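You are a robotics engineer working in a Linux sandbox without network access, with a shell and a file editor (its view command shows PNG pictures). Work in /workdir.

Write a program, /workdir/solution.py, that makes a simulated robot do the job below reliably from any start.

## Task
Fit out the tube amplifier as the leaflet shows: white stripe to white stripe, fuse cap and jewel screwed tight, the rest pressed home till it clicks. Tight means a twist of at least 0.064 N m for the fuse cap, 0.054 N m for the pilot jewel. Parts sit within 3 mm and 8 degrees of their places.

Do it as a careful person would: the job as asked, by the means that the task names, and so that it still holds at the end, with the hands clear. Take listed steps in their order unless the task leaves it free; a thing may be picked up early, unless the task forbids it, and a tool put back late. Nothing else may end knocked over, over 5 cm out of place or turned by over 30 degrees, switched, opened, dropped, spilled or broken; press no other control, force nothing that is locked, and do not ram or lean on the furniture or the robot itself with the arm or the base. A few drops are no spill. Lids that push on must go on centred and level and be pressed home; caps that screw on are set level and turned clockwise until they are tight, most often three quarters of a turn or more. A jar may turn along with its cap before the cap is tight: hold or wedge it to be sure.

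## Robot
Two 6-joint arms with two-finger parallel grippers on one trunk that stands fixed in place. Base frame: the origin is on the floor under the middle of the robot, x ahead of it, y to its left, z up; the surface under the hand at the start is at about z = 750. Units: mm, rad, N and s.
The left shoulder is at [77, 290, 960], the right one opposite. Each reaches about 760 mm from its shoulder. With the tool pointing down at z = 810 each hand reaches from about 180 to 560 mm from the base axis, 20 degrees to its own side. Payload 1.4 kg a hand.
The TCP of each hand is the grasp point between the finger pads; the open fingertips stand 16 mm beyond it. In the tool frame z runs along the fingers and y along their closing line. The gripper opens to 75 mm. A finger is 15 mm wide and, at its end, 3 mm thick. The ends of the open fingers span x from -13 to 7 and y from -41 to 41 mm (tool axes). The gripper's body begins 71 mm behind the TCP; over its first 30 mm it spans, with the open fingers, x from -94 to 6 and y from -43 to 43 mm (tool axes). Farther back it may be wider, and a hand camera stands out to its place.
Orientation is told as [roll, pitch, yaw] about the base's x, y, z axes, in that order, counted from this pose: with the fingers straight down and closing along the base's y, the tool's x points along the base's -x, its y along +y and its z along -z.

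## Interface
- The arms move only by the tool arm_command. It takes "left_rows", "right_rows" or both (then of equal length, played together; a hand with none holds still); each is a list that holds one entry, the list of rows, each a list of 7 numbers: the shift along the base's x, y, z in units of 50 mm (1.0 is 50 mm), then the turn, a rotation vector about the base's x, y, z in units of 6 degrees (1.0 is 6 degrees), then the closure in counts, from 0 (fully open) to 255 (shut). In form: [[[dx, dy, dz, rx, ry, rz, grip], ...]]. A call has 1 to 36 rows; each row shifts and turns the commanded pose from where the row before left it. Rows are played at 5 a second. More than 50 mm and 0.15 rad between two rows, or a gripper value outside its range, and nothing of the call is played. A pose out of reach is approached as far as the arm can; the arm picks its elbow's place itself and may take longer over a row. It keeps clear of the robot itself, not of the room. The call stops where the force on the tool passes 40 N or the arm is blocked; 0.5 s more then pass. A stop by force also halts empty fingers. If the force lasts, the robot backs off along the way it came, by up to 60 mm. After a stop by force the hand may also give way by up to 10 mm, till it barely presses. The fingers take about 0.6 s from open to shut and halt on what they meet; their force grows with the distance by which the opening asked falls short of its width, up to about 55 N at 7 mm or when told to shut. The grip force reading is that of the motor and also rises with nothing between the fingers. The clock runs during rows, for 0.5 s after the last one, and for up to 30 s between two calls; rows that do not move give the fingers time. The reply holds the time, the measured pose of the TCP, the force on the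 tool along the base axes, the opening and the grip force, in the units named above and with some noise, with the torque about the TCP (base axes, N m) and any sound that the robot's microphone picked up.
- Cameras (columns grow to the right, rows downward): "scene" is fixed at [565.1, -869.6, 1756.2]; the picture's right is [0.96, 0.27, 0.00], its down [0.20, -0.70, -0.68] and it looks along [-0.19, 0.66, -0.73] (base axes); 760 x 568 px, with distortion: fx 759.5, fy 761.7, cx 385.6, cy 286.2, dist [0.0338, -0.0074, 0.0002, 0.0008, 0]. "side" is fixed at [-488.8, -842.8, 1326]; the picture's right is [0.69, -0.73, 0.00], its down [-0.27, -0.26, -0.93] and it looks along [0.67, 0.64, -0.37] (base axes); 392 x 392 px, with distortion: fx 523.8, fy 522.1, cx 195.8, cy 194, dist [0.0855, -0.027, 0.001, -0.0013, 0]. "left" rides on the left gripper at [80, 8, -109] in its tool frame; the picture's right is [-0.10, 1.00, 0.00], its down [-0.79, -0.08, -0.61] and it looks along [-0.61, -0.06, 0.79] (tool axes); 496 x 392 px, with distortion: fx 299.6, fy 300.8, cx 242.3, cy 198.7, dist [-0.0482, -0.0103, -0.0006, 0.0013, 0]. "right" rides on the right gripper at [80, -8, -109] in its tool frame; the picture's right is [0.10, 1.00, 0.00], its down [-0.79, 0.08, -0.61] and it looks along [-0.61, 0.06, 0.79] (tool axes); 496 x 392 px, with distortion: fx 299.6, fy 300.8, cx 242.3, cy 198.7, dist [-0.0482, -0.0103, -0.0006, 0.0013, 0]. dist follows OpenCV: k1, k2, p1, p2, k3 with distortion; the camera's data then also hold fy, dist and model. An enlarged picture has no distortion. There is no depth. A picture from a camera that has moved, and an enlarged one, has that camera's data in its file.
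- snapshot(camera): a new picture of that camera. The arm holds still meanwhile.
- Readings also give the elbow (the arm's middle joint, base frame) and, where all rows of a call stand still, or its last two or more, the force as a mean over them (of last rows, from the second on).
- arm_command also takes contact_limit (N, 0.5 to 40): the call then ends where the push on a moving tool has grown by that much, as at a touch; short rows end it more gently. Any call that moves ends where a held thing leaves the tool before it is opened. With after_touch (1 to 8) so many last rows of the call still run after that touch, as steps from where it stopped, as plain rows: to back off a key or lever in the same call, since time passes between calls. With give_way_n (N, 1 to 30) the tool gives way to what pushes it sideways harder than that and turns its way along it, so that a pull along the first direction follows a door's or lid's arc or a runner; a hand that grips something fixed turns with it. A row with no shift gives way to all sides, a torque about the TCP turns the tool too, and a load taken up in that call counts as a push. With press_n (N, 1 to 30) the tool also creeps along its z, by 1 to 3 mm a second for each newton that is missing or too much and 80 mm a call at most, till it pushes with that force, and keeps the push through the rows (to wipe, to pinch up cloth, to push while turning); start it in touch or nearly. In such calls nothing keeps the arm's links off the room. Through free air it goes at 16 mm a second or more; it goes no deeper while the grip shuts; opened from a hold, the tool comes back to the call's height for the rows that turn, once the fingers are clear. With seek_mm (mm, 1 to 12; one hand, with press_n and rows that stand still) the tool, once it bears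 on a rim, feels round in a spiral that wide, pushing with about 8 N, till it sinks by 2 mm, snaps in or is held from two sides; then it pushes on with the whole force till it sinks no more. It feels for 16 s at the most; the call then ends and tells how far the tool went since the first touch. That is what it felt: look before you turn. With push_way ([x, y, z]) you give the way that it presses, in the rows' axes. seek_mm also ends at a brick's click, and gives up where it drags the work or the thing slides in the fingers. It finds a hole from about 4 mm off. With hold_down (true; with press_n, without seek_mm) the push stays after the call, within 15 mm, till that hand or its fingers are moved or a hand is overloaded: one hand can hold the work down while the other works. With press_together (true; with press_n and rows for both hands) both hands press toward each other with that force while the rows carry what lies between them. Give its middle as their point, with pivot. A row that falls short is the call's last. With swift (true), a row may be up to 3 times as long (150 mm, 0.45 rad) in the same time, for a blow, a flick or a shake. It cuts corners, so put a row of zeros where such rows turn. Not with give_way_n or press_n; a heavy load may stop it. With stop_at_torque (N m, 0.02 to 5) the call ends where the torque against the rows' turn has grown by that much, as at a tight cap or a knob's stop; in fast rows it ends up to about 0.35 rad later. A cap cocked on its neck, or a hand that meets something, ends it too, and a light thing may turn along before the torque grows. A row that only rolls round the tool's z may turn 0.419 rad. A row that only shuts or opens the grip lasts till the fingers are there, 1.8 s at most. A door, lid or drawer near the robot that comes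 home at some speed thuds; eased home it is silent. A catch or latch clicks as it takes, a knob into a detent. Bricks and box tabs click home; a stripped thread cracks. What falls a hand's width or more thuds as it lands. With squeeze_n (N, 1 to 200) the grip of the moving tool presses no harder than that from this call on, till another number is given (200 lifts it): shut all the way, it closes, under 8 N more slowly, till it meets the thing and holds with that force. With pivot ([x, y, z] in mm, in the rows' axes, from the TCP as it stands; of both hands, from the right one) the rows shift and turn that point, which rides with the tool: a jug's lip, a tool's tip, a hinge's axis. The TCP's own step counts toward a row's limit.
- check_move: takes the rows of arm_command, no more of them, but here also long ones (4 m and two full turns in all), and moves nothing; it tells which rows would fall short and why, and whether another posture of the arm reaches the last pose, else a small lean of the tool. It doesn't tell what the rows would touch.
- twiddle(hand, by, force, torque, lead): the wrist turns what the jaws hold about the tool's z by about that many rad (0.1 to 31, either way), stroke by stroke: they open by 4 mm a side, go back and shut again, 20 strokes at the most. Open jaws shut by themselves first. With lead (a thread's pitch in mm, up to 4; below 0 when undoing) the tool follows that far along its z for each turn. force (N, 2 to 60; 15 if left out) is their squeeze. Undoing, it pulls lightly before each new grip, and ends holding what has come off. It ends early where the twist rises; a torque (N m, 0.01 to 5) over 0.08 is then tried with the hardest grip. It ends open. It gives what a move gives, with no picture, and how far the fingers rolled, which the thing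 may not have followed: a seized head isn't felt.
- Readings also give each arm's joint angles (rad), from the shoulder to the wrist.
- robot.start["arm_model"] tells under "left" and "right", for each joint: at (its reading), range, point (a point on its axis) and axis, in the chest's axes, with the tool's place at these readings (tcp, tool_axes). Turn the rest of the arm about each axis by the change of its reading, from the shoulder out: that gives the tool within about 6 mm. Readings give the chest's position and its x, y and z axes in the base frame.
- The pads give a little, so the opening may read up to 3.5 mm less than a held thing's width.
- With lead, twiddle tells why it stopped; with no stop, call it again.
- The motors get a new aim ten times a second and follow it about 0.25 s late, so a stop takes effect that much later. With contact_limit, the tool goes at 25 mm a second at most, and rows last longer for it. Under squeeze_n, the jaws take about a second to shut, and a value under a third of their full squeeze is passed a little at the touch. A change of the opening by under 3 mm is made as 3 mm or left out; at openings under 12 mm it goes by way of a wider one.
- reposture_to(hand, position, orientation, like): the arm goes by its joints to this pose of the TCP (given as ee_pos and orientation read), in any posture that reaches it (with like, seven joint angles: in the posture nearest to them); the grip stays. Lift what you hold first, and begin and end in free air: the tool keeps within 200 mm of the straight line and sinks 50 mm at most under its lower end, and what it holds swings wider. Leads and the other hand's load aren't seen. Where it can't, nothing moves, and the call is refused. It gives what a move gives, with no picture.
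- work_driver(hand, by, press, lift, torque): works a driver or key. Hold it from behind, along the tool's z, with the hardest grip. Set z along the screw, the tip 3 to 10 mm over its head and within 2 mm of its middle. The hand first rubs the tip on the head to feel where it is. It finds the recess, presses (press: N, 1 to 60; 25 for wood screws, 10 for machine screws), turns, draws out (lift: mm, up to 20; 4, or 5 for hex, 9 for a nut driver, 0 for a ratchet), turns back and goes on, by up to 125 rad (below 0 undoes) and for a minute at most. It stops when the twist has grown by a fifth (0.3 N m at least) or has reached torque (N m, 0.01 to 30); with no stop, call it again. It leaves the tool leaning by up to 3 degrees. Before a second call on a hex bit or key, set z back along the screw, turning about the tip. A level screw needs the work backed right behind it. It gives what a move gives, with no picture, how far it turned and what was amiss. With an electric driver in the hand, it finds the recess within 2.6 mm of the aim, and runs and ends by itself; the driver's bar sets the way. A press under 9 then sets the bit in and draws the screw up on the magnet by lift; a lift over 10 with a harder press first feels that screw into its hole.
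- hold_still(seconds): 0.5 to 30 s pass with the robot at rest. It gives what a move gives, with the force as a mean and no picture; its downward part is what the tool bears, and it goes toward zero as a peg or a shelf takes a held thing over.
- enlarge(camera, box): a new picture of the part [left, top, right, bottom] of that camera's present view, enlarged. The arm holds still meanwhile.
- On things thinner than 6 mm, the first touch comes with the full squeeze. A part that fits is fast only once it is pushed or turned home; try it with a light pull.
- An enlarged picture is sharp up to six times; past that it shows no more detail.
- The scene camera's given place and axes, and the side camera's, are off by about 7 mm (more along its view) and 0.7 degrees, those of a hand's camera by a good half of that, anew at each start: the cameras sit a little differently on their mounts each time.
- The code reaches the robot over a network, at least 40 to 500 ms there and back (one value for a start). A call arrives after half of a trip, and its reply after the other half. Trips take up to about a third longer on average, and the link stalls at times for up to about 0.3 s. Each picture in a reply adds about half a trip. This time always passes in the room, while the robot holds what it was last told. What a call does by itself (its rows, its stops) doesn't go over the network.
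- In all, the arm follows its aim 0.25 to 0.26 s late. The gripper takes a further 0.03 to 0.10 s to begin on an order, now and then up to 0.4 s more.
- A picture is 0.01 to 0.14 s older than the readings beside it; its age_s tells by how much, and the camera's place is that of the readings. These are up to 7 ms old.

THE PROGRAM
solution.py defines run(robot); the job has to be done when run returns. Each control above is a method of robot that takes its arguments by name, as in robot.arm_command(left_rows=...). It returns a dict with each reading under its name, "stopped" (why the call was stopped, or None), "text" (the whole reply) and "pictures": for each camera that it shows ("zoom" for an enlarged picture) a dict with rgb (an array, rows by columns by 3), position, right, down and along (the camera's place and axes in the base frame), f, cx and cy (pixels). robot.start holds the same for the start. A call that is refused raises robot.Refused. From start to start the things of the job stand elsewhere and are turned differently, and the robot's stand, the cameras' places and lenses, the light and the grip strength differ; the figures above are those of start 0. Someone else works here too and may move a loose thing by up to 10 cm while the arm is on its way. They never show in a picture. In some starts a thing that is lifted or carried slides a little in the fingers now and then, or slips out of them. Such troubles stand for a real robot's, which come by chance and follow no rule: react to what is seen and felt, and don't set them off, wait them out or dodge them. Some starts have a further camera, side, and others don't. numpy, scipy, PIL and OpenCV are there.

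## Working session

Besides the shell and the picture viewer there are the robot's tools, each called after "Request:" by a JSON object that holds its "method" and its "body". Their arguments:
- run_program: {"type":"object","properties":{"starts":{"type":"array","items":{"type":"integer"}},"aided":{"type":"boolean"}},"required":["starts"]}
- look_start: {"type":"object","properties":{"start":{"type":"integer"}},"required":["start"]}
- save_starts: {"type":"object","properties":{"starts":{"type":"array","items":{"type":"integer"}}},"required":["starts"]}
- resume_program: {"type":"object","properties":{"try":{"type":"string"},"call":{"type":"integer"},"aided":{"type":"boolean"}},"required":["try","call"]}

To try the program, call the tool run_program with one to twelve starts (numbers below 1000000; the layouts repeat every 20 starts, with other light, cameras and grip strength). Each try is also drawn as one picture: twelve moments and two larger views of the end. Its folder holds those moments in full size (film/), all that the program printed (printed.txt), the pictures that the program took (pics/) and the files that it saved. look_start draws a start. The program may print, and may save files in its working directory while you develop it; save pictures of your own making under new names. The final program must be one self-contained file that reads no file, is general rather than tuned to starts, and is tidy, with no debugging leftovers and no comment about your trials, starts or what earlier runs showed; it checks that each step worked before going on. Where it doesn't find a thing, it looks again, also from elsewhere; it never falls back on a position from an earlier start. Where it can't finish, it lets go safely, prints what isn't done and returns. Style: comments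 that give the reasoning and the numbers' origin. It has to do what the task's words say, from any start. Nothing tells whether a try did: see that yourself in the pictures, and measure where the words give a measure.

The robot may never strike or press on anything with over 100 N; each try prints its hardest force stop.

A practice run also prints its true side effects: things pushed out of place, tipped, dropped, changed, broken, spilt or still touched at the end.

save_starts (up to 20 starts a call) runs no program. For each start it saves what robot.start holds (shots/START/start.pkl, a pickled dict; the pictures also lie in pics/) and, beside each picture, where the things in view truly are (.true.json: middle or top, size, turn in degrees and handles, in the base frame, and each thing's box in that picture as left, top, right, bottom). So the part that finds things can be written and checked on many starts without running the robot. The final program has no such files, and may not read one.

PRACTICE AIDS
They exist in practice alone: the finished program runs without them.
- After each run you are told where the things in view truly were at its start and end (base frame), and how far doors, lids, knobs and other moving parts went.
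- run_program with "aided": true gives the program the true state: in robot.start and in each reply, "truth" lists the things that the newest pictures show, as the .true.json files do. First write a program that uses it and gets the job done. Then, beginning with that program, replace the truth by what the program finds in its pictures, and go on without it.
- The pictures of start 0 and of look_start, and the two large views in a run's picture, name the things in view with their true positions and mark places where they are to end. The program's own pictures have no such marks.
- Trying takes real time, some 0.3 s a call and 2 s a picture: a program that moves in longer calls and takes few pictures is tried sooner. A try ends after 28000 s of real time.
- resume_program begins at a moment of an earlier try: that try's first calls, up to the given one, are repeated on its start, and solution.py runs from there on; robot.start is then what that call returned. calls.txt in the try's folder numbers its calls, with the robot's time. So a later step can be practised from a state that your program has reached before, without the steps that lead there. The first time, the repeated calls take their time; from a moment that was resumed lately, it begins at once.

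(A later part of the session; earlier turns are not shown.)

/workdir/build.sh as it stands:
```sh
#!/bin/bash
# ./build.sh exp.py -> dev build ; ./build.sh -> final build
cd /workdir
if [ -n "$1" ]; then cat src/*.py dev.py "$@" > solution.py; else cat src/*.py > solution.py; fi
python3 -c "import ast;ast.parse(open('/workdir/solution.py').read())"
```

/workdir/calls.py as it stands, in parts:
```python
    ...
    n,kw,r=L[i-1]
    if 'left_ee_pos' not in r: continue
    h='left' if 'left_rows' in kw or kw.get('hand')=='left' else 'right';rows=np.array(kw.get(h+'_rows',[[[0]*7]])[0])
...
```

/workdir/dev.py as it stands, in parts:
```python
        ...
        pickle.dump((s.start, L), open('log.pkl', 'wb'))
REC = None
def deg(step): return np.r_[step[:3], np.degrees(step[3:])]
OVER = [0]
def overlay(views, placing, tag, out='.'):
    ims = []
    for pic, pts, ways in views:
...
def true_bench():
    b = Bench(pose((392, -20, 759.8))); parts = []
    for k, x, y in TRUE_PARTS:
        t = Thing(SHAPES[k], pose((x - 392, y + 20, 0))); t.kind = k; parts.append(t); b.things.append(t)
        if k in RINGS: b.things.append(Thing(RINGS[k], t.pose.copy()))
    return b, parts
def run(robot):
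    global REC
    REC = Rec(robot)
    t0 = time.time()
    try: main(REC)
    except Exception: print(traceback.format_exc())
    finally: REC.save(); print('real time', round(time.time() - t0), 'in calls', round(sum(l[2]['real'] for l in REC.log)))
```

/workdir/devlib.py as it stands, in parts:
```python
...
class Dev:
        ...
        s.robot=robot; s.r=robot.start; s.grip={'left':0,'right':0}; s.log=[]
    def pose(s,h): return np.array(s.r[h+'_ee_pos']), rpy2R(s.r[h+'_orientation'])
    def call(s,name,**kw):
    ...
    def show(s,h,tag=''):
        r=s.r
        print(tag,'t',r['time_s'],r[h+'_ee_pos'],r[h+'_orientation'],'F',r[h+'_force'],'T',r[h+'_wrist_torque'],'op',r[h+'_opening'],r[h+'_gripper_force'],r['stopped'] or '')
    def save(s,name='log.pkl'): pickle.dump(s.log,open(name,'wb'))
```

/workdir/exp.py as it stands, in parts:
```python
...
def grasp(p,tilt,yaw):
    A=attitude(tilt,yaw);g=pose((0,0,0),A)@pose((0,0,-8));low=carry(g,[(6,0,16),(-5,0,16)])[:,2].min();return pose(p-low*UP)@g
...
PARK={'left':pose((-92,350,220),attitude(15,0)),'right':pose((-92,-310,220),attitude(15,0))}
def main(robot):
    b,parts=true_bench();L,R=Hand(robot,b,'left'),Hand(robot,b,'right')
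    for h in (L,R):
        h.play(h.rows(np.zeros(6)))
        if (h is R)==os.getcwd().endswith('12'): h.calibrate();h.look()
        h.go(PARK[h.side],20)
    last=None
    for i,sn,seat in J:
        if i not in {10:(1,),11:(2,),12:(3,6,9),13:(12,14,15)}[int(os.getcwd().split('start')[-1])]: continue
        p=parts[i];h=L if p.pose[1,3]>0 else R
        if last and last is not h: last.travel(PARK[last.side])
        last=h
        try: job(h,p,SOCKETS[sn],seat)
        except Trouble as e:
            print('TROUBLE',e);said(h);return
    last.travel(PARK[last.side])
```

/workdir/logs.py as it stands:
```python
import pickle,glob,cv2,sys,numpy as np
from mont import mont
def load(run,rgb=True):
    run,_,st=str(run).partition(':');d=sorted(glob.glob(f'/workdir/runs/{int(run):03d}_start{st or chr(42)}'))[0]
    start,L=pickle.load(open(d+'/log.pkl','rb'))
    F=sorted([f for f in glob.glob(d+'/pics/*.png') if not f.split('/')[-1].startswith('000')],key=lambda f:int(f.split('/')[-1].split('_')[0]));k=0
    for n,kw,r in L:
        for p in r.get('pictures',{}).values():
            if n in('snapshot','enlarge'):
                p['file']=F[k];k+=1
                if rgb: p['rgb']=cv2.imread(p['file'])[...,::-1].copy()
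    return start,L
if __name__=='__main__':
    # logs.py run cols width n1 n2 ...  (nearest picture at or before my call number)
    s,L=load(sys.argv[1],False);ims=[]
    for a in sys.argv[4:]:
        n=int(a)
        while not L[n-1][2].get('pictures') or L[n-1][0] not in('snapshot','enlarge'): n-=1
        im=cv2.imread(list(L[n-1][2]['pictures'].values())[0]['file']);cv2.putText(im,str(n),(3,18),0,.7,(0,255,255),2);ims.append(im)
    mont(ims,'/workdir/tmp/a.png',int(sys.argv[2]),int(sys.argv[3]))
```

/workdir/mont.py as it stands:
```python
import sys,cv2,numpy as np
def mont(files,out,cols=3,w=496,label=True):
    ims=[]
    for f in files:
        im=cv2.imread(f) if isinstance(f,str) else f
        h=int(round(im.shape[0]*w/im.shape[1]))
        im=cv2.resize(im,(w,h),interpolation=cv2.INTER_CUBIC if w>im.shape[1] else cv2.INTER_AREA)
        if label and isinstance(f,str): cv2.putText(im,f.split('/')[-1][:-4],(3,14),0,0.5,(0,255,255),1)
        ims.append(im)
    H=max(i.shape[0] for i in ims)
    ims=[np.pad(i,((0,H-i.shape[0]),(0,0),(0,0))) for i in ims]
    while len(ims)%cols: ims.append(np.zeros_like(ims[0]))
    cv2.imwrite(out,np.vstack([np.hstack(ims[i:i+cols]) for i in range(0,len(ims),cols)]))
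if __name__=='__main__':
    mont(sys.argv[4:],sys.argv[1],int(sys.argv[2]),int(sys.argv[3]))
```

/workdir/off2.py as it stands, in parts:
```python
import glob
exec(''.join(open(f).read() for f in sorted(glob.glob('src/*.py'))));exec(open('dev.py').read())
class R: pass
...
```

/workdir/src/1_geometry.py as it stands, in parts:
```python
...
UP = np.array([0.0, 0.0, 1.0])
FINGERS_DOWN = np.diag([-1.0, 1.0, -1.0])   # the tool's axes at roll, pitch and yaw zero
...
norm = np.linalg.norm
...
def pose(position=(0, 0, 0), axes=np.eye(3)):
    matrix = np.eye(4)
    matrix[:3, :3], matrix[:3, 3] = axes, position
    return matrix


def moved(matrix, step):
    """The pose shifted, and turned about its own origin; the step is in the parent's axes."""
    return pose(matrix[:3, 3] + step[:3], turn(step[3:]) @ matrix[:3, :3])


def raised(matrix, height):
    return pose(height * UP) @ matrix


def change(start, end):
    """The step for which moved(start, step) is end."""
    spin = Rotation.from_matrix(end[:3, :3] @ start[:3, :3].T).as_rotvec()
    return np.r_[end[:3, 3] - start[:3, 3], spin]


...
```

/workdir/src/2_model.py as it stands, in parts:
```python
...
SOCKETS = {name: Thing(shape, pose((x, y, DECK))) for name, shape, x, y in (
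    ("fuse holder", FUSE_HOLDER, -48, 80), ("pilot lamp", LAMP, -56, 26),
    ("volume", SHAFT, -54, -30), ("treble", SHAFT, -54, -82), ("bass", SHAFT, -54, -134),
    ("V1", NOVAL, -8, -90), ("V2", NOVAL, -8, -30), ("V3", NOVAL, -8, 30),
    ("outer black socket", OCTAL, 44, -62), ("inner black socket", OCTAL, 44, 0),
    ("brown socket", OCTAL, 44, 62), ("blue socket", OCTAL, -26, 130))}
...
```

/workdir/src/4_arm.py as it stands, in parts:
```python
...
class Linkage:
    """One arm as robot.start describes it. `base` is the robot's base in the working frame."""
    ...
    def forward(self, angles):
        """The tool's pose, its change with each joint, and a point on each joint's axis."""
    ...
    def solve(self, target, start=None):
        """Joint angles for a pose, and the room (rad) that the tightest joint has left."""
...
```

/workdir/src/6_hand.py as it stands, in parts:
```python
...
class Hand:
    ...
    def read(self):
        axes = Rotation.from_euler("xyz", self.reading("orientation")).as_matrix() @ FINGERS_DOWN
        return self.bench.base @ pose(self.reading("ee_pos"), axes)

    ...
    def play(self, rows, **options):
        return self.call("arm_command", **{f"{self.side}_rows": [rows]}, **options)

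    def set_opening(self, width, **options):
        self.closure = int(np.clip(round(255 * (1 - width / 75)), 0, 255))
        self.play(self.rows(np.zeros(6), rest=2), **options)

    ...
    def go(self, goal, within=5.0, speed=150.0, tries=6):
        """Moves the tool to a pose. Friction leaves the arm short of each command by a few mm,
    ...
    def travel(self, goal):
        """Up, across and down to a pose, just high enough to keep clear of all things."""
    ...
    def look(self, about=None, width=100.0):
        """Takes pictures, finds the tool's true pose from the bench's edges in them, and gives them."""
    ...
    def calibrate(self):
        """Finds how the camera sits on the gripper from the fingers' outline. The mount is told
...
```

View /workdir/tmp/a.png

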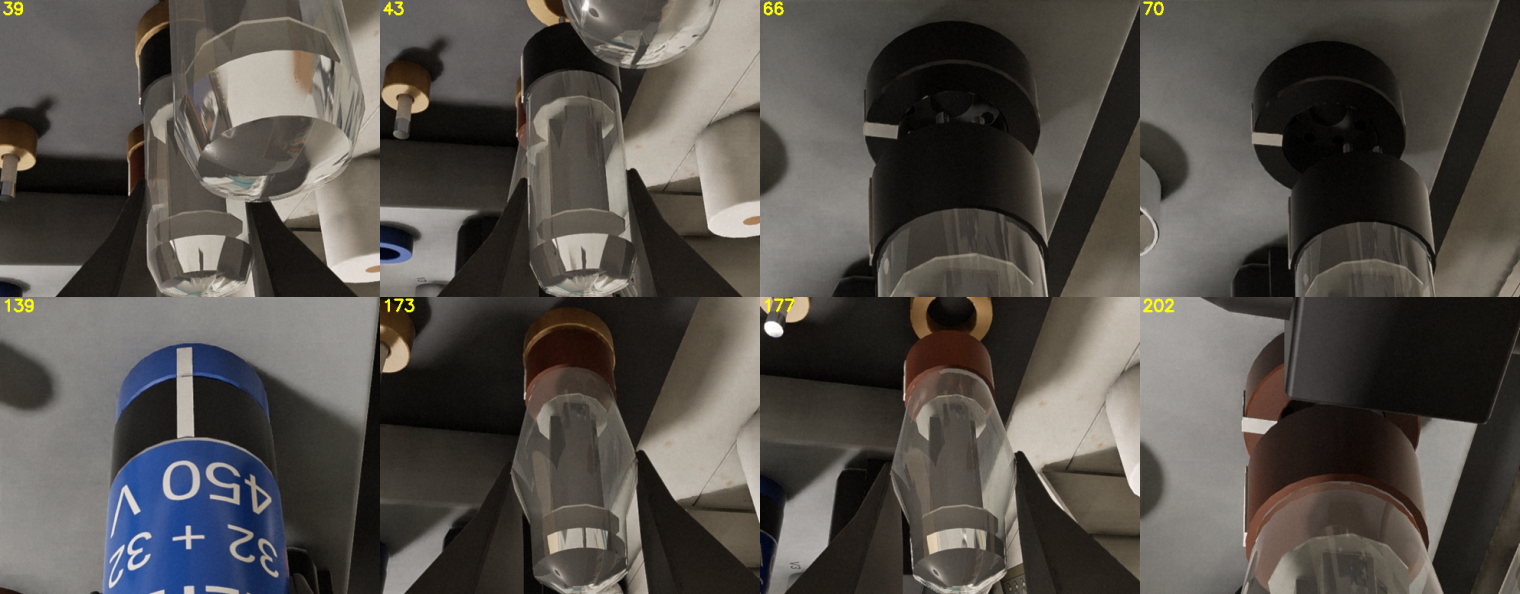

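```bash
cd /workdir; cat > stiff.py <<'E'
import glob,sys
exec(''.join(open(f).read() for f in sorted(glob.glob('src/*.py'))));exec(open('dev.py').read())
from logs import load
def P(r,h): return pose(r[h+'_ee_pos'],Rotation.from_euler('xyz',r[h+'_orientation']).as_matrix()@FINGERS_DOWN)
for run in sys.argv[1:]:
    s,L=load(run,False)
    for h in ('left','right'):
        K=Linkage(s,h,np.eye(4));A=[];B=[];seq=[(kw,r) for n,kw,r in L if h+'_rows' in kw]
        def tau(r):
            J=K.forward(np.array(r[h+'_joint angles'])[K.joints])[1];return J,J.T@np.r_[r[h+'_force'],1000*np.array(r[h+'_wrist_torque'])]/1000
        # chains of still calls: the command changes only along z
        i=0
        while i<len(seq):
            j=i
            while j+1<len(seq) and not np.any(np.array(seq[j+1][0][h+'_rows'][0])[:,:6]) and not seq[j+1][1]['stopped']: j+=1
            ch=seq[i:j+1];i=j+1
            if not any('press_n' in kw for kw,r in ch): continue
            X=np.array([change(P(ch[0][1],h),P(r,h)) for kw,r in ch]);M=np.array([tau(r)[0]*tau(r)[1] for kw,r in ch])
            X-=X.mean(0);M-=M.mean(0);w=np.array([1,1,0,150,150,150])
            A.append((M*w[:,None]).reshape(-1,6));B.append((X*w).ravel())
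        if A:
            A=np.vstack(A);B=np.concatenate(B);c=np.linalg.lstsq(A,B,rcond=None)[0]
            print(run,h,'kp',1/c,'rms',B.std().round(2),(B-A@c).std().round(2))
        # free moves: command known
        A=[];B=[]
        for (k0,r0),(k1,r1) in zip(seq,seq[1:]):
            rows=np.array(k1[h+'_rows'][0]).sum(0);d=np.r_[rows[:3]*50,np.radians(rows[3:6]*6)]
            if 'press_n' in k1 or r1['stopped'] or r0['stopped'] or norm(d[:3])>12 or norm(d[3:])>.1: continue
            J,t1=tau(r1);A.append(t1-tau(r0)[1]);B.append(np.linalg.solve(J,change(P(r0,h),P(r1,h))-d))
        if len(A)>20:
            A=np.array(A);B=np.array(B);print('    free kp',(A*B).sum(0)/(B*B).sum(0),'tau sd',A.std(0),'q sd deg',np.degrees(B.std(0)))
E
python3 stiff.py 8 10 11:10 11:11 11:12 11:13
```

```text
8 right kp [1127.31  345.59 -606.54  504.62 -205.34   16.9 ] rms 0.97 0.89
    free kp [ 41.02  68.73  75.28   5.75 -29.59   2.97] tau sd [0.25 0.74 0.53 0.26 0.13 0.04] q sd deg [0.07 0.56 0.28 0.85 0.1  0.11]
10 left kp [-2437.31   630.11 -1343.95  1760.73   204.65    33.15] rms 0.3 0.29
    free kp [-14.25  46.83  50.65   4.2    4.97   3.09] tau sd [0.3  0.37 0.52 0.33 0.13 0.06] q sd deg [0.05 0.15 0.15 0.19 0.1  0.11]
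11:10 left kp [4188.34  210.68  738.67 -514.34  383.7   -47.22] rms 0.4 0.07
    free kp [-21.56 -38.75  56.21 -16.45  17.96   8.93] tau sd [0.33 0.39 0.88 0.59 0.15 0.15] q sd deg [0.08 0.13 0.22 0.19 0.11 0.57]
11:11 left kp [-19362.18   -332.96    258.99   -305.61   3674.03    -16.68] rms 0.17 0.07
    free kp [-22.18  -4.98  45.1    7.31   4.93   5.59] tau sd [0.31 0.45 0.8  0.56 0.15 0.08] q sd deg [0.06 0.13 0.17 0.17 0.15 0.3 ]
11:12 right kp [-1840.22   312.06  -783.75  -572.94   107.72    21.92] rms 1.05 0.83
    free kp [-44.54  33.61  39.72  18.04   0.82   7.73] tau sd [0.27 0.56 0.77 0.51 0.12 0.07] q sd deg [0.07 0.43 0.26 0.36 0.1  0.16]
11:13 left kp [  79.67   51.04 -172.88  113.53   33.23  185.96] rms 5.63 4.49
    free kp [ 33.    45.93  77.79 -12.65  -6.52   3.23] tau sd [0.27 0.66 1.04 0.76 0.11 0.1 ] q sd deg [0.07 0.33 0.25 0.25 0.11 0.12]
```

```bash
cd /workdir; cp exp.py exp_parts.py; python3 - <<'E'
s=open('/workdir/exp_parts.py').read()
s=s[:s.index("def main(")]+'''def main(robot):
    b,parts=true_bench();L,R=Hand(robot,b,'left'),Hand(robot,b,'right')
    h,o=(L,R) if int(os.getcwd().split('start')[-1])%2 else (R,L)
    o.go(PARK[o.side],20);h.play(h.rows(np.zeros(6)));h.calibrate();h.look()
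    s=SOCKETS['V3' if h is L else 'V2'];g=grasp(s.pose[:3,3]+3*UP,20,0)
    h.set_opening(42);h.travel(raised(g,30));h.look();h.go(raised(g,20),1.5);h.look();h.go(g,1.5);h.set_opening(0,squeeze_n=55);print('FROM',len(REC.log))
    for k,a in enumerate((10,10,12,.06,.06,.06)):
        for m in (-1,2,-1):
            st=np.zeros(6);st[k]=a*m;h.play(h.rows(st,60,1))
            if m!=-1 or k==2: h.look()
    h.set_opening(42);h.go(raised(g,40),8)
'''
open('/workdir/exp.py','w').write(s)
E
./build.sh exp.py
```

```text
(no output)
```

Request:
{"method": "run_program", "body": {"starts": [0,1,2,3]}}

```text
start 0: the program ran to its end; ended at 70 s after 62 calls; force stops 0; side effects: none; picture: runs/012_start0/film.png
truly, at the start (base frame, mm): mains fuse middle [388.0, 195.0, 776.0], turned -90.0 degrees; fuse cap middle [328.0, 195.0, 770.0], turned -90.0 degrees; pilot jewel middle [328.0, 257.0, 770.0], turned -90.0 degrees; amplifier knob middle [328.0, -235.0, 768.0], turned -90.0 degrees; amplifier knob middle [328.0, -297.0, 768.0], turned -90.0 degrees; amplifier knob middle [328.0, -359.0, 768.0], turned -90.0 degrees; preamp tube middle [392.0, -235.0, 788.0], turned -90.0 degrees; preamp tube middle [392.0, -297.0, 788.0], turned -90.0 degrees; preamp tube middle [392.0, -359.0, 788.0], turned -90.0 degrees; tube shield middle [456.0, -235.0, 791.0], turned -90.0 degrees; tube shield middle [456.0, -297.0, 791.0], turned -90.0 degrees; tube shield middle [456.0, -359.0, 791.0], turned -90.0 degrees; rectifier tube middle [454.0, 195.0, 810.0], turned -90.0 degrees; power tube middle [454.0, 257.0, 806.0], turned -90.0 degrees; power tube middle [454.0, 319.0, 806.0], turned -90.0 degrees; filter can middle [388.0, 319.0, 800.0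], turned -90.0 degrees
truly, at the end (base frame, mm): mains fuse middle [388.0, 195.0, 776.0], turned -90.0 degrees; fuse cap middle [328.0, 195.0, 770.0], turned -90.0 degrees; pilot jewel middle [328.0, 257.0, 770.0], turned -90.0 degrees; amplifier knob middle [328.0, -235.0, 768.0], turned -90.0 degrees; amplifier knob middle [328.0, -297.0, 768.0], turned -90.0 degrees; amplifier knob middle [328.0, -359.0, 768.0], turned -90.0 degrees; preamp tube middle [392.0, -235.0, 788.0], turned -90.0 degrees; preamp tube middle [392.0, -297.0, 788.0], turned -90.0 degrees; preamp tube middle [392.0, -359.0, 788.0], turned -90.0 degrees; tube shield middle [456.0, -235.0, 791.0], turned -90.0 degrees; tube shield middle [456.0, -297.0, 791.0], turned -90.0 degrees; tube shield middle [456.0, -359.0, 791.0], turned -90.0 degrees; rectifier tube middle [454.0, 195.0, 810.0], turned -90.0 degrees; power tube middle [454.0, 257.0, 806.0], turned -90.0 degrees; power tube middle [454.0, 319.0, 806.0], turned -90.0 degrees; filter can middle [388.0, 319.0, 800.0], turned -90.0 degrees
   fit ov001 #11 calibrate/main step [ 1.36 -0.62 -5.18  0.02 -0.08  0.24] sd [0.17 0.15 0.15 0.04 0.1  0.06] share 0.90 n 667 0.6s
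   fit ov002 #13 place_camera/look step [ 3.75 -5.69 -2.21 -1.65  1.03  2.09] sd [0.32 0.19 0.22 0.03 0.08 0.02] share 0.89 n 1680 0.3s
   fit ov003 #17 place_camera/look step [ 2.95 -2.46  2.18 -0.24 -0.22 -0.32] sd [0.44 0.2  0.18 0.05 0.12 0.03] share 0.89 n 755 0.2s
   fit ov004 #23 place_camera/look step [1.6  3.97 0.23 0.1  0.02 0.09] sd [0.08 0.07 0.08 0.06 0.09 0.06] share 0.87 n 546 0.2s
FROM 26
   fit ov005 #30 place_camera/look step [ 0.96 -0.96  0.05 -0.06  0.04 -0.18] sd [0.07 0.05 0.07 0.06 0.09 0.06] share 0.86 n 453 0.2s
   fit ov006 #35 place_camera/look step [-1.63  2.44  0.2   0.05 -0.06  0.33] sd [0.06 0.05 0.07 0.06 0.09 0.05] share 0.88 n 454 0.2s
   fit ov007 #39 place_camera/look step [ 0.48 -1.26 -0.53 -0.07  0.05 -0.11] sd [0.07 0.05 0.07 0.06 0.09 0.05] share 0.84 n 457 0.2s
   fit ov008 #42 place_camera/look step [-0.    0.3   0.69  0.01 -0.02 -0.01] sd [0.07 0.05 0.07 0.06 0.09 0.05] share 0.85 n 457 0.2s
   fit ov009 #45 place_camera/look step [-0.09  0.01 -0.3  -0.01  0.01 -0.  ] sd [0.07 0.05 0.07 0.06 0.09 0.05] share 0.84 n 457 0.2s
   fit ov010 #49 place_camera/look step [ 0.61 -1.03 -0.26  0.28  0.09 -0.25] sd [0.07 0.05 0.07 0.06 0.09 0.05] share 0.84 n 461 0.2s
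   fit ov011 #54 place_camera/look step [ 0.22  0.19  0.39 -0.09  0.08  0.13] sd [0.06 0.05 0.07 0.06 0.09 0.05] share 0.87 n 453 0.2s
   fit ov012 #59 place_camera/look step [-0.62  0.69 -0.03 -0.05 -0.05  0.19] sd [0.07 0.05 0.07 0.06 0.09 0.06] share 0.85 n 462 0.2s
real time 152 in calls 149

start 1: the program ran to its end; ended at 56 s after 61 calls; force stops 0; side effects: none; picture: runs/012_start1/film.png
truly, at the start (base frame, mm): mains fuse middle [388.0, 195.0, 776.0], turned -90.0 degrees; fuse cap middle [328.0, 195.0, 770.0], turned -90.0 degrees; pilot jewel middle [328.0, 257.0, 770.0], turned -90.0 degrees; amplifier knob middle [328.0, -235.0, 768.0], turned -90.0 degrees; amplifier knob middle [328.0, -297.0, 768.0], turned -90.0 degrees; amplifier knob middle [328.0, -359.0, 768.0], turned -90.0 degrees; preamp tube middle [392.0, -235.0, 788.0], turned -90.0 degrees; preamp tube middle [392.0, -297.0, 788.0], turned -90.0 degrees; preamp tube middle [392.0, -359.0, 788.0], turned -90.0 degrees; tube shield middle [456.0, -235.0, 791.0], turned -90.0 degrees; tube shield middle [456.0, -297.0, 791.0], turned -90.0 degrees; tube shield middle [456.0, -359.0, 791.0], turned -90.0 degrees; rectifier tube middle [454.0, 195.0, 810.0], turned -90.0 degrees; power tube middle [454.0, 257.0, 806.0], turned -90.0 degrees; power tube middle [454.0, 319.0, 806.0], turned -90.0 degrees; filter can middle [388.0, 319.0, 800.0], turned -90.0 degrees
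truly, at the end (base frame, mm): mains fuse middle [388.0, 195.0, 776.0], turned -90.0 degrees; fuse cap middle [328.0, 195.0, 770.0], turned -90.0 degrees; pilot jewel middle [328.0, 257.0, 770.0], turned -90.0 degrees; amplifier knob middle [328.0, -235.0, 768.0], turned -90.0 degrees; amplifier knob middle [328.0, -297.0, 768.0], turned -90.0 degrees; amplifier knob middle [328.0, -359.0, 768.0], turned -90.0 degrees; preamp tube middle [392.0, -235.0, 788.0], turned -90.0 degrees; preamp tube middle [392.0, -297.0, 788.0], turned -90.0 degrees; preamp tube middle [392.0, -359.0, 788.0], turned -90.0 degrees; tube shield middle [456.0, -235.0, 791.0], turned -90.0 degrees; tube shield middle [456.0, -297.0, 791.0], turned -90.0 degrees; tube shield middle [456.0, -359.0, 791.0], turned -90.0 degrees; rectifier tube middle [454.0, 195.0, 810.0], turned -90.0 degrees; power tube middle [454.0, 257.0, 806.0], turned -90.0 degrees; power tube middle [454.0, 319.0, 806.0], turned -90.0 degrees; filter can middle [388.0, 319.0, 800.0], turned -90.0 degrees
   fit ov001 #11 calibrate/main step [-4.52  3.37 -2.58 -0.25  0.42  0.04] sd [0.19 0.16 0.16 0.05 0.11 0.06] share 0.90 n 671 0.6s
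   fit ov002 #13 place_camera/look step [-2.51 -3.44 -1.14 -1.52 -0.17  2.98] sd [0.36 0.21 0.27 0.03 0.1  0.02] share 0.85 n 1441 0.3s
   fit ov003 #17 place_camera/look step [-0.55 -4.42  0.08 -0.66 -0.16  0.03] sd [0.54 0.22 0.18 0.05 0.15 0.03] share 0.90 n 729 0.2s
   fit ov004 #22 place_camera/look step [ 0.27 -0.93  0.3  -0.23 -0.18  0.22] sd [0.07 0.06 0.06 0.04 0.08 0.04] share 0.88 n 675 0.2s
FROM 25
   fit ov005 #29 place_camera/look step [ 0.54  1.02 -0.74  0.13 -0.12  0.09] sd [0.06 0.05 0.06 0.05 0.08 0.05] share 0.87 n 536 0.2s
   fit ov006 #34 place_camera/look step [-0.25  0.03  0.49  0.01  0.11 -0.04] sd [0.07 0.05 0.06 0.05 0.08 0.05] share 0.84 n 533 0.2s
   fit ov007 #38 place_camera/look step [-0.43 -1.11 -1.   -0.06 -0.07 -0.11] sd [0.06 0.05 0.06 0.05 0.08 0.05] share 0.88 n 531 0.2s
   fit ov008 #41 place_camera/look step [-0.81 -0.16  1.35  0.11  0.01 -0.06] sd [0.06 0.05 0.06 0.05 0.08 0.05] share 0.88 n 533 0.2s
   fit ov009 #44 place_camera/look step [ 0.29  0.   -0.38 -0.06  0.01  0.09] sd [0.06 0.05 0.06 0.05 0.08 0.05] share 0.88 n 533 0.2s
   fit ov010 #48 place_camera/look step [-1.31 -1.07 -0.03  0.06 -0.01 -0.28] sd [0.06 0.05 0.06 0.05 0.08 0.05] share 0.84 n 525 0.2s
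   fit ov011 #53 place_camera/look step [ 1.47  1.8  -0.37 -0.16  0.1   0.36] sd [0.06 0.05 0.06 0.05 0.08 0.05] share 0.87 n 534 0.2s
   fit ov012 #58 place_camera/look step [-0.06 -0.69  0.16  0.03 -0.05  0.1 ] sd [0.07 0.05 0.06 0.05 0.08 0.05] share 0.86 n 530 0.2s
real time 126 in calls 123

start 2: the program ran to its end; ended at 66 s after 62 calls; force stops 0; side effects: none; picture: runs/012_start2/film.png
truly, at the start (base frame, mm): mains fuse middle [388.0, 195.0, 776.0], turned -90.0 degrees; fuse cap middle [328.0, 195.0, 770.0], turned -90.0 degrees; pilot jewel middle [328.0, 257.0, 770.0], turned -90.0 degrees; amplifier knob middle [328.0, -235.0, 768.0], turned -90.0 degrees; amplifier knob middle [328.0, -297.0, 768.0], turned -90.0 degrees; amplifier knob middle [328.0, -359.0, 768.0], turned -90.0 degrees; preamp tube middle [392.0, -235.0, 788.0], turned -90.0 degrees; preamp tube middle [392.0, -297.0, 788.0], turned -90.0 degrees; preamp tube middle [392.0, -359.0, 788.0], turned -90.0 degrees; tube shield middle [456.0, -235.0, 791.0], turned -90.0 degrees; tube shield middle [456.0, -297.0, 791.0], turned -90.0 degrees; tube shield middle [456.0, -359.0, 791.0], turned -90.0 degrees; rectifier tube middle [454.0, 195.0, 810.0], turned -90.0 degrees; power tube middle [454.0, 257.0, 806.0], turned -90.0 degrees; power tube middle [454.0, 319.0, 806.0], turned -90.0 degrees; filter can middle [388.0, 319.0, 800.0], turned -90.0 degrees
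truly, at the end (base frame, mm): mains fuse middle [388.0, 195.0, 776.0], turned -90.0 degrees; fuse cap middle [328.0, 195.0, 770.0], turned -90.0 degrees; pilot jewel middle [328.0, 257.0, 770.0], turned -90.0 degrees; amplifier knob middle [328.0, -235.0, 768.0], turned -90.0 degrees; amplifier knob middle [328.0, -297.0, 768.0], turned -90.0 degrees; amplifier knob middle [328.0, -359.0, 768.0], turned -90.0 degrees; preamp tube middle [392.0, -235.0, 788.0], turned -90.0 degrees; preamp tube middle [392.0, -297.0, 788.0], turned -90.0 degrees; preamp tube middle [392.0, -359.0, 788.0], turned -90.0 degrees; tube shield middle [456.0, -235.0, 791.0], turned -90.0 degrees; tube shield middle [456.0, -297.0, 791.0], turned -90.0 degrees; tube shield middle [456.0, -359.0, 791.0], turned -90.0 degrees; rectifier tube middle [454.0, 195.0, 810.0], turned -90.0 degrees; power tube middle [454.0, 257.0, 806.0], turned -90.0 degrees; power tube middle [454.0, 319.0, 806.0], turned -90.0 degrees; filter can middle [388.0, 319.0, 800.0], turned -90.0 degrees
   fit ov001 #11 calibrate/main step [ 7.48 -2.69 -8.64  0.15 -0.05  0.03] sd [0.17 0.16 0.15 0.05 0.1  0.06] share 0.88 n 661 0.6s
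   fit ov002 #13 place_camera/look step [ 1.61 -3.71 -2.11 -0.64  1.33 -3.64] sd [0.32 0.17 0.16 0.03 0.09 0.02] share 0.88 n 1608 0.3s
   fit ov003 #17 place_camera/look step [-0.28  3.21  1.91  0.65 -0.2   0.17] sd [0.56 0.28 0.21 0.06 0.16 0.04] share 0.87 n 603 0.2s
   fit ov004 #23 place_camera/look step [ 1.41  3.04  0.41  0.25  0.11 -0.02] sd [0.09 0.07 0.09 0.07 0.09 0.06] share 0.85 n 534 0.2s
FROM 26
   fit ov005 #30 place_camera/look step [ 1.57 -1.16 -0.32 -0.    0.06 -0.22] sd [0.07 0.05 0.07 0.06 0.09 0.06] share 0.86 n 439 0.2s
   fit ov006 #35 place_camera/look step [-2.05  2.38 -0.16 -0.02 -0.04  0.27] sd [0.07 0.05 0.07 0.06 0.09 0.06] share 0.86 n 440 0.2s
   fit ov007 #39 place_camera/look step [ 0.77 -0.94 -0.09 -0.03  0.01 -0.01] sd [0.07 0.05 0.07 0.06 0.09 0.06] share 0.86 n 440 0.2s
   fit ov008 #42 place_camera/look step [-0.31 -0.    0.67  0.01 -0.04 -0.01] sd [0.07 0.05 0.07 0.06 0.09 0.06] share 0.84 n 440 0.2s
   fit ov009 #45 place_camera/look step [ 0.32 -0.29 -0.38 -0.02  0.03 -0.12] sd [0.07 0.05 0.07 0.06 0.09 0.06] share 0.84 n 440 0.2s
   fit ov010 #49 place_camera/look step [ 0.42 -0.77 -0.11  0.28  0.22 -0.08] sd [0.07 0.05 0.07 0.06 0.09 0.06] share 0.83 n 444 0.2s
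   fit ov011 #54 place_camera/look step [ 0.07 -0.13 -0.17 -0.1   0.01 -0.03] sd [0.07 0.05 0.07 0.06 0.09 0.06] share 0.85 n 435 0.2s
   fit ov012 #59 place_camera/look step [-0.15  0.49  0.07 -0.06 -0.09  0.23] sd [0.07 0.05 0.06 0.06 0.09 0.06] share 0.85 n 445 0.2s
real time 143 in calls 140

start 3: the program ran to its end; ended at 58 s after 64 calls; force stops 0; side effects: none; picture: runs/012_start3/film.png
truly, at the start (base frame, mm): mains fuse middle [388.0, 195.0, 776.0], turned -90.0 degrees; fuse cap middle [328.0, 195.0, 770.0], turned -90.0 degrees; pilot jewel middle [328.0, 257.0, 770.0], turned -90.0 degrees; amplifier knob middle [328.0, -235.0, 768.0], turned -90.0 degrees; amplifier knob middle [328.0, -297.0, 768.0], turned -90.0 degrees; amplifier knob middle [328.0, -359.0, 768.0], turned -90.0 degrees; preamp tube middle [392.0, -235.0, 788.0], turned -90.0 degrees; preamp tube middle [392.0, -297.0, 788.0], turned -90.0 degrees; preamp tube middle [392.0, -359.0, 788.0], turned -90.0 degrees; tube shield middle [456.0, -235.0, 791.0], turned -90.0 degrees; tube shield middle [456.0, -297.0, 791.0], turned -90.0 degrees; tube shield middle [456.0, -359.0, 791.0], turned -90.0 degrees; rectifier tube middle [454.0, 195.0, 810.0], turned -90.0 degrees; power tube middle [454.0, 257.0, 806.0], turned -90.0 degrees; power tube middle [454.0, 319.0, 806.0], turned -90.0 degrees; filter can middle [388.0, 319.0, 800.0], turned -90.0 degrees
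truly, at the end (base frame, mm): mains fuse middle [388.0, 195.0, 776.0], turned -90.0 degrees; fuse cap middle [328.0, 195.0, 770.0], turned -90.0 degrees; pilot jewel middle [328.0, 257.0, 770.0], turned -90.0 degrees; amplifier knob middle [328.0, -235.0, 768.0], turned -90.0 degrees; amplifier knob middle [328.0, -297.0, 768.0], turned -90.0 degrees; amplifier knob middle [328.0, -359.0, 768.0], turned -90.0 degrees; preamp tube middle [392.0, -235.0, 788.0], turned -90.0 degrees; preamp tube middle [392.0, -297.0, 788.0], turned -90.0 degrees; preamp tube middle [392.0, -359.0, 788.0], turned -90.0 degrees; tube shield middle [456.0, -235.0, 791.0], turned -90.0 degrees; tube shield middle [456.0, -297.0, 791.0], turned -90.0 degrees; tube shield middle [456.0, -359.0, 791.0], turned -90.0 degrees; rectifier tube middle [454.0, 195.0, 810.0], turned -90.0 degrees; power tube middle [454.0, 257.0, 806.0], turned -90.0 degrees; power tube middle [454.0, 319.0, 806.0], turned -90.0 degrees; filter can middle [388.0, 319.0, 800.0], turned -90.0 degrees
   fit ov001 #11 calibrate/main step [ 4.86  1.89 -8.21  0.26 -0.16 -0.18] sd [0.18 0.16 0.16 0.05 0.1  0.06] share 0.80 n 659 0.6s
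   fit ov002 #13 place_camera/look step [ 0.45 -4.1  -2.68  0.08 -1.52  0.64] sd [0.45 0.31 0.28 0.06 0.13 0.03] share 0.72 n 1315 0.3s
   fit ov003 #17 place_camera/look step [ 1.87 -2.16  2.08 -0.52 -0.1  -0.02] sd [0.65 0.28 0.24 0.06 0.18 0.04] share 0.77 n 701 0.2s
   fit ov004 #24 place_camera/look step [-0.47 -0.2   0.7  -0.31  0.01  0.17] sd [0.08 0.06 0.07 0.05 0.09 0.05] share 0.80 n 613 0.2s
FROM 27
   fit ov005 #31 place_camera/look step [ 0.65  0.81 -0.79  0.11 -0.07  0.1 ] sd [0.06 0.05 0.07 0.05 0.09 0.05] share 0.76 n 489 0.2s
   fit ov006 #36 place_camera/look step [-0.22 -0.11  0.34 -0.03 -0.04 -0.11] sd [0.06 0.05 0.07 0.05 0.09 0.05] share 0.75 n 493 0.2s
   fit ov007 #40 place_camera/look step [-0.41 -0.39 -0.76  0.01  0.08  0.04] sd [0.06 0.05 0.07 0.05 0.09 0.05] share 0.76 n 493 0.2s
   fit ov008 #43 place_camera/look step [-0.24 -0.32  1.33 -0.09 -0.11 -0.13] sd [0.06 0.05 0.07 0.05 0.09 0.05] share 0.77 n 493 0.2s
   fit ov009 #46 place_camera/look step [ 0.07  0.04 -0.62 -0.02  0.06  0.1 ] sd [0.06 0.05 0.07 0.05 0.09 0.05] share 0.74 n 494 0.2s
   fit ov010 #50 place_camera/look step [-1.28 -1.46 -0.23  0.24 -0.14 -0.24] sd [0.06 0.05 0.07 0.05 0.09 0.05] share 0.77 n 486 0.2s
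   fit ov011 #55 place_camera/look step [ 1.15  1.76 -0.25 -0.27  0.2   0.23] sd [0.06 0.05 0.07 0.06 0.09 0.05] share 0.76 n 491 0.2s
   fit ov012 #60 place_camera/look step [-0.1  -0.32  0.32  0.11 -0.06  0.14] sd [0.06 0.05 0.07 0.06 0.09 0.05] share 0.74 n 484 0.2s
real time 124 in calls 121
```

```bash
cd /workdir; python3 - <<'E'
s=open('dev.py').read()
s=s.replace("REC = None\n","""REC = None
_print = print; LOGF = None
def print(*a, **k):
    _print(*a, **k, file=LOGF, flush=True) if LOGF else _print(*a, **k)
""").replace("    global REC\n","    global REC, LOGF\n    LOGF = open('dev.txt', 'w')\n").replace("except Exception: print(traceback.format_exc())","except Exception: print(traceback.format_exc()); _print(traceback.format_exc()[-600:])")
open('dev.py','w').write(s)
E
cat > relook.py <<'E'
import glob,sys
exec(''.join(open(f).read() for f in sorted(glob.glob('src/*.py'))));exec(open('dev.py').read())
from logs import load
VERB=DRAW=False
class R: pass
def relook(run):
    s,L=load(run);r=R();r.start=s;b,parts=true_bench();out={}
    H={k:Hand(r,b,k) for k in('left','right')};cal={};i=0;last=s
    while i<len(L):
        n,kw,rep=L[i]
        if 'left_ee_pos' in rep: last=rep
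        if n=='snapshot' and kw['camera'] in H:
            h=H[kw['camera']]
            if h.side not in cal:
                it=iter(L[i-1:i+8]);h.play=lambda *a,h=h,**k:setattr(h,'reply',next(it)[2]);r.snapshot=r.enlarge=lambda **k:next(it)[2]
                h.calibrate();cal[h.side]=1;i+=8;continue
            h.reply=last;h.play=lambda *a,**k:None;z=i+1<len(L) and L[i+1][0]=='enlarge'
            r.snapshot=lambda **k:L[i][2];r.enlarge=lambda **k:L[i+1][2]
            n0=h.last_look;h.look(np.zeros(3) if z else None)
            if h.last_look is not n0: out.setdefault(h.side,[]).append((i,h.angles,change(h.read,h.tool),h.error.looks[-1][3]))
        i+=1
    for n,kw,rep in L:
        rep.pop('pictures',None)
    pickle.dump((s,L,out),open(f'tmp/relook_{run}.pkl','wb'))
for a in sys.argv[1:]: relook(a)
E
(python3 relook.py 12:0 12:1 12:2 12:3 11:12 & python3 relook.py 11:13 11:10 11:11 9 ; wait)
cat > stiff2.py <<'E'
import glob,sys
exec(''.join(open(f).read() for f in sorted(glob.glob('src/*.py'))));exec(open('dev.py').read())
def P(r,h): return pose(r[h+'_ee_pos'],Rotation.from_euler('xyz',r[h+'_orientation']).as_matrix()@FINGERS_DOWN)
for run in ('12:0','12:1','12:2','12:3'):
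    s,L,out=pickle.load(open(f'tmp/relook_{run}.pkl','rb'));h=list(out)[0];K=Linkage(s,h,np.eye(4))
    i0=[i for i,l in enumerate(L) if l[1].get('squeeze_n')][0];cmd=P(L[i0][2],h);T=[];D=[];idx=[]
    for i in range(i0,len(L)):
        n,kw,r=L[i]
        if h+'_rows' not in kw: continue
        rows=np.array(kw[h+'_rows'][0])
        if rows[0,6]<255: break
        rows=rows.sum(0);cmd=moved(cmd,np.r_[rows[:3]*50,np.radians(rows[3:6]*6)]);q=np.array(r[h+'_joint angles'])[K.joints]
        J=K.forward(q)[1];T.append(J.T@np.r_[r[h+'_force'],1000*np.array(r[h+'_wrist_torque'])]/1000)
        D.append(K.solve(P(r,h),q)[0]-K.solve(cmd,q)[0]);idx.append(i)
    T=np.array(T);D=np.array(D);T0=T-T.mean(0);D0=D-D.mean(0);k=(T0*D0).sum(0)/(D0*D0).sum(0)
    print(run,h,'kp',k,'res',(T0-k*D0).std(0),'range',np.ptp(T,axis=0))
    if run in('12:0','12:1'):
      for i,q,st,cov in out[h]:
        if i-1 in idx: print('   tau',T[idx.index(i-1)],'off deg',np.degrees(np.linalg.solve(K.forward(q)[1],st)))
E
python3 stiff2.py
```

```text
12:0 right kp [70.57 59.21 89.42 -6.15  5.37  9.  ] res [0.32 0.81 0.44 0.46 0.09 0.06] range [2.99 5.28 3.79 1.83 0.54 0.69]
   tau [ 0.36 -0.27  1.06  0.84 -0.22  0.15] off deg [ 0.58 -1.96  2.57 -2.21 -0.63  2.35]
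   tau [-1.09 -0.52  0.87  0.68 -0.1  -0.05] off deg [ 0.18 -1.92  2.54 -2.15 -0.63  2.28]
   tau [ 0.05 -3.4  -2.44 -0.29  0.07  0.11] off deg [ 0.35 -1.95  2.45 -2.1  -0.63  2.34]
   tau [-0.61  1.88  1.27  0.07  0.15  0.02] off deg [ 0.31 -1.9   2.55 -2.23 -0.65  2.3 ]
   tau [ 0.   -0.64 -0.72 -0.26 -0.02  0.09] off deg [ 0.3  -1.93  2.52 -2.19 -0.66  2.28]
   tau [ 1.36 -0.53 -1.19 -0.27  0.18  0.1 ] off deg [ 0.57 -1.85  2.29 -1.94 -0.39  2.23]
   tau [0.07 0.13 0.84 0.5  0.02 0.01] off deg [ 0.53 -1.98  2.69 -2.33 -0.44  2.38]
   tau [-0.03 -0.68 -0.84 -0.31  0.01  0.4 ] off deg [ 0.37 -1.92  2.52 -2.18 -0.48  2.41]
12:1 left kp [69.72 50.27 85.94 -7.07  9.13  9.5 ] res [0.26 0.99 0.67 0.57 0.09 0.09] range [2.32 5.11 4.97 1.99 0.81 0.92]
   tau [ 0.59  0.16  1.33  0.94 -0.09  0.02] off deg [ 0.07  0.99 -1.77  2.3   0.75 -3.19]
   tau [ 0.99 -0.37 -1.78 -0.97  0.07  0.21] off deg [ 0.07  0.98 -1.61  2.08  0.81 -3.16]
   tau [ 0.16 -1.71 -0.67  0.34  0.06 -0.04] off deg [-0.08  0.87 -1.69  2.36  0.79 -3.2 ]
   tau [ 0.54  3.25  3.02  1.02 -0.23 -0.17] off deg [-0.2   1.04 -1.62  2.02  0.71 -3.24]
   tau [-0.1   0.51  0.55  0.26  0.07 -0.06] off deg [-0.15  0.98 -1.62  2.11  0.74 -3.3 ]
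   tau [-0.99  0.11  0.94  0.37 -0.32  0.03] off deg [-0.37  1.03 -1.72  2.12  0.73 -3.23]
   tau [ 0.03  0.67  1.05  0.47  0.18 -0.11] off deg [ 0.02  1.06 -1.87  2.28  0.93 -3.24]
   tau [ 0.45  0.54  0.8   0.4  -0.22 -0.47] off deg [-0.1   0.96 -1.63  2.13  0.79 -3.44]
12:2 right kp [89.79 56.71 93.73 -8.22  5.11 11.  ] res [0.23 0.88 0.49 0.5  0.1  0.06] range [2.88 5.1  4.64 1.87 0.51 0.93]
12:3 left kp [ 61.87  54.61 101.12  -9.68   6.85   9.81] res [0.29 0.9  0.47 0.61 0.1  0.08] range [2.23 5.22 5.18 2.18 0.58 0.76]
```

```bash
cd /workdir; cat >> stiff2.py <<'E'
    if run=='12:1':
        for t,d,i in zip(T,D,idx): print(i,np.array(L[i][1][h+'_rows'][0]).sum(0)[:6],'F',L[i][2][h+'_force'],L[i][2][h+'_wrist_torque'],'tau',t,'d',np.degrees(d))
E
python3 stiff2.py | grep " F "
```

```text
24 [0. 0. 0. 0. 0. 0.] F [0.9, 0.9, 2.2] [-0.12, 0.01, -0.06] tau [-0.49 -0.99 -0.67 -0.17  0.12 -0.05] d [0. 0. 0. 0. 0. 0.]
25 [-0.2  0.   0.   0.   0.   0. ] F [3.1, -3.5, 0.7] [0.3, 0.17, 0.07] tau [ 0.12 -0.58 -1.5  -0.82  0.05  0.12] d [-0.41  0.65 -0.84 -0.88  0.66 -0.43]
26 [0.4 0.  0.  0.  0.  0. ] F [-4.8, 2.1, 0.9] [-0.06, -0.3, 0.07] tau [ 0.67  0.03  1.23  0.91 -0.11 -0.02] d [ 0.47 -0.55  0.85  0.84 -0.32  0.57]
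27 [0. 0. 0. 0. 0. 0.] F [-4.8, 2.2, 0.6] [-0.06, -0.3, 0.12] tau [ 0.59  0.16  1.33  0.94 -0.09  0.02] d [ 0.47 -0.55  0.85  0.84 -0.32  0.57]
29 [-0.2  0.   0.   0.   0.   0. ] F [2.7, -3.0, 1.9] [0.45, 0.26, 0.09] tau [ 0.07 -0.83 -1.42 -0.55  0.12  0.08] d [-0.08  0.3  -0.55  0.55 -0.12 -0.05]
30 [ 0.  -0.2  0.   0.   0.   0. ] F [-2.1, 5.6, 1.2] [-0.61, 0.0, -0.13] tau [-1.03 -0.19  1.15  0.84 -0.01 -0.17] d [-0.77 -0.56  0.92  0.43 -0.25 -0.68]
31 [0.  0.4 0.  0.  0.  0. ] F [1.5, -6.2, 0.7] [0.97, 0.17, 0.25] tau [ 1.29 -0.22 -1.29 -0.53  0.04  0.17] d [ 0.74  0.64 -0.9  -0.46  0.19  0.82]
32 [0. 0. 0. 0. 0. 0.] F [3.0, -6.5, 0.3] [0.8, 0.14, 0.21] tau [ 0.99 -0.37 -1.78 -0.97  0.07  0.21] d [ 0.74  0.64 -0.9  -0.46  0.19  0.82]
34 [ 0.  -0.2  0.   0.   0.   0. ] F [-1.5, 0.9, -1.0] [-0.05, -0.03, -0.03] tau [ 0.19  0.59  0.81  0.4  -0.09 -0.06] d [-0.07 -0.41  0.84 -1.04 -0.03 -0.11]
35 [ 0.    0.   -0.24  0.    0.    0.  ] F [-1.5, 0.3, 4.6] [0.26, 0.15, 0.11] tau [ 0.24 -1.45 -0.48  0.41  0.    0.01] d [-0.09 -1.47 -0.24  1.09 -0.04 -0.13]
36 [0. 0. 0. 0. 0. 0.] F [-1.3, 0.5, 5.1] [0.24, 0.1, 0.06] tau [ 0.16 -1.71 -0.67  0.34  0.06 -0.04] d [-0.09 -1.47 -0.24  1.09 -0.04 -0.13]
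38 [0.   0.   0.48 0.   0.   0.  ] F [-2.4, 2.8, -7.4] [-0.1, -0.12, -0.11] tau [-0.07  3.4   3.1   1.02  0.01 -0.22] d [ 0.05  0.94  1.37 -2.41  0.06 -0.09]
39 [0. 0. 0. 0. 0. 0.] F [-3.4, 1.8, -7.0] [-0.1, -0.11, -0.11] tau [ 0.54  3.25  3.02  1.02 -0.23 -0.17] d [ 0.04  0.95  1.35 -2.4   0.06 -0.1 ]
41 [ 0.    0.   -0.24  0.    0.    0.  ] F [-1.0, 1.0, -0.2] [0.12, 0.03, 0.02] tau [-0.04  0.38  0.66  0.45  0.08 -0.07] d [-0.02 -0.12  0.23 -0.28 -0.01 -0.06]
42 [0. 0. 0. 0. 0. 0.] F [-0.4, 0.7, -0.9] [0.05, 0.0, -0.01] tau [-0.1   0.51  0.55  0.26  0.07 -0.06] d [-0.   -0.09  0.17 -0.21  0.04 -0.03]
44 [ 0.    0.    0.   -0.57  0.    0.  ] F [0.2, -4.3, 2.0] [1.15, 0.03, 0.23] tau [ 1.09 -0.44 -0.83 -0.03  0.35 -0.  ] d [ 0.73  0.56 -0.99  1.18  2.23  0.05]
45 [0.   0.   0.   1.15 0.   0.  ] F [-1.6, 4.5, -0.5] [-1.08, 0.05, -0.16] tau [-0.8   0.07  0.9   0.34 -0.46 -0.  ] d [-0.76 -0.32  0.62 -0.74 -2.39  0.23]
46 [0. 0. 0. 0. 0. 0.] F [-1.4, 4.7, -0.5] [-1.0, 0.02, -0.09] tau [-0.99  0.11  0.94  0.37 -0.32  0.03] d [-0.76 -0.32  0.62 -0.74 -2.39  0.23]
48 [ 0.    0.    0.   -0.57  0.    0.  ] F [1.7, -2.3, -2.1] [0.19, 0.0, 0.07] tau [ 0.16  0.63 -0.3  -0.47  0.05  0.1 ] d [ 0.07  0.36 -0.7   0.79  0.15  0.5 ]
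49 [ 0.    0.    0.    0.   -0.57  0.  ] F [-0.7, -0.5, -0.3] [0.36, -0.02, 0.24] tau [0.13 0.38 0.37 0.29 0.19 0.1 ] d [-0.08  0.14 -0.19  0.38 -0.11  0.68]
50 [0.   0.   0.   0.   1.15 0.  ] F [-2.6, 2.2, -1.8] [-0.13, -0.27, -0.07] tau [ 0.13  0.92  1.36  0.6   0.04 -0.14] d [ 0.23 -0.41  0.9  -1.08  1.05  0.17]
51 [0. 0. 0. 0. 0. 0.] F [-2.0, 1.8, -1.3] [-0.01, -0.3, -0.02] tau [ 0.03  0.67  1.05  0.47  0.18 -0.11] d [ 0.22 -0.43  0.93 -1.1   1.04  0.16]
53 [ 0.    0.    0.    0.   -0.57  0.  ] F [-1.8, 1.7, 1.1] [-0.03, 0.19, -0.09] tau [ 0.08 -0.    0.7   0.68 -0.16 -0.14] d [-0.    0.49 -0.74  0.74 -0.26  0.07]
54 [ 0.    0.    0.    0.    0.   -0.57] F [0.1, -2.4, 0.6] [0.43, 0.16, 0.47] tau [ 0.27 -0.07 -0.35 -0.03  0.04  0.41] d [-0.05  0.33 -0.55  0.83  0.48  2.4 ]
55 [0.   0.   0.   0.   0.   1.15] F [-1.0, 1.7, -1.7] [-0.01, 0.06, -0.47] tau [ 0.22  1.    1.15  0.56 -0.09 -0.52] d [-0.06  0.08 -0.06 -0.41 -0.59 -2.88]
56 [0. 0. 0. 0. 0. 0.] F [-1.3, 1.3, -0.9] [-0.13, 0.01, -0.48] tau [ 0.45  0.54  0.8   0.4  -0.22 -0.47] d [-0.07  0.1  -0.07 -0.42 -0.59 -2.89]
58 [ 0.    0.    0.    0.    0.   -0.57] F [3.4, -2.5, 2.2] [0.19, 0.08, 0.02] tau [-0.23 -1.29 -1.86 -0.91  0.18  0.08] d [ 0.07  0.22 -0.35  0.34  0.38  0.37]
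```

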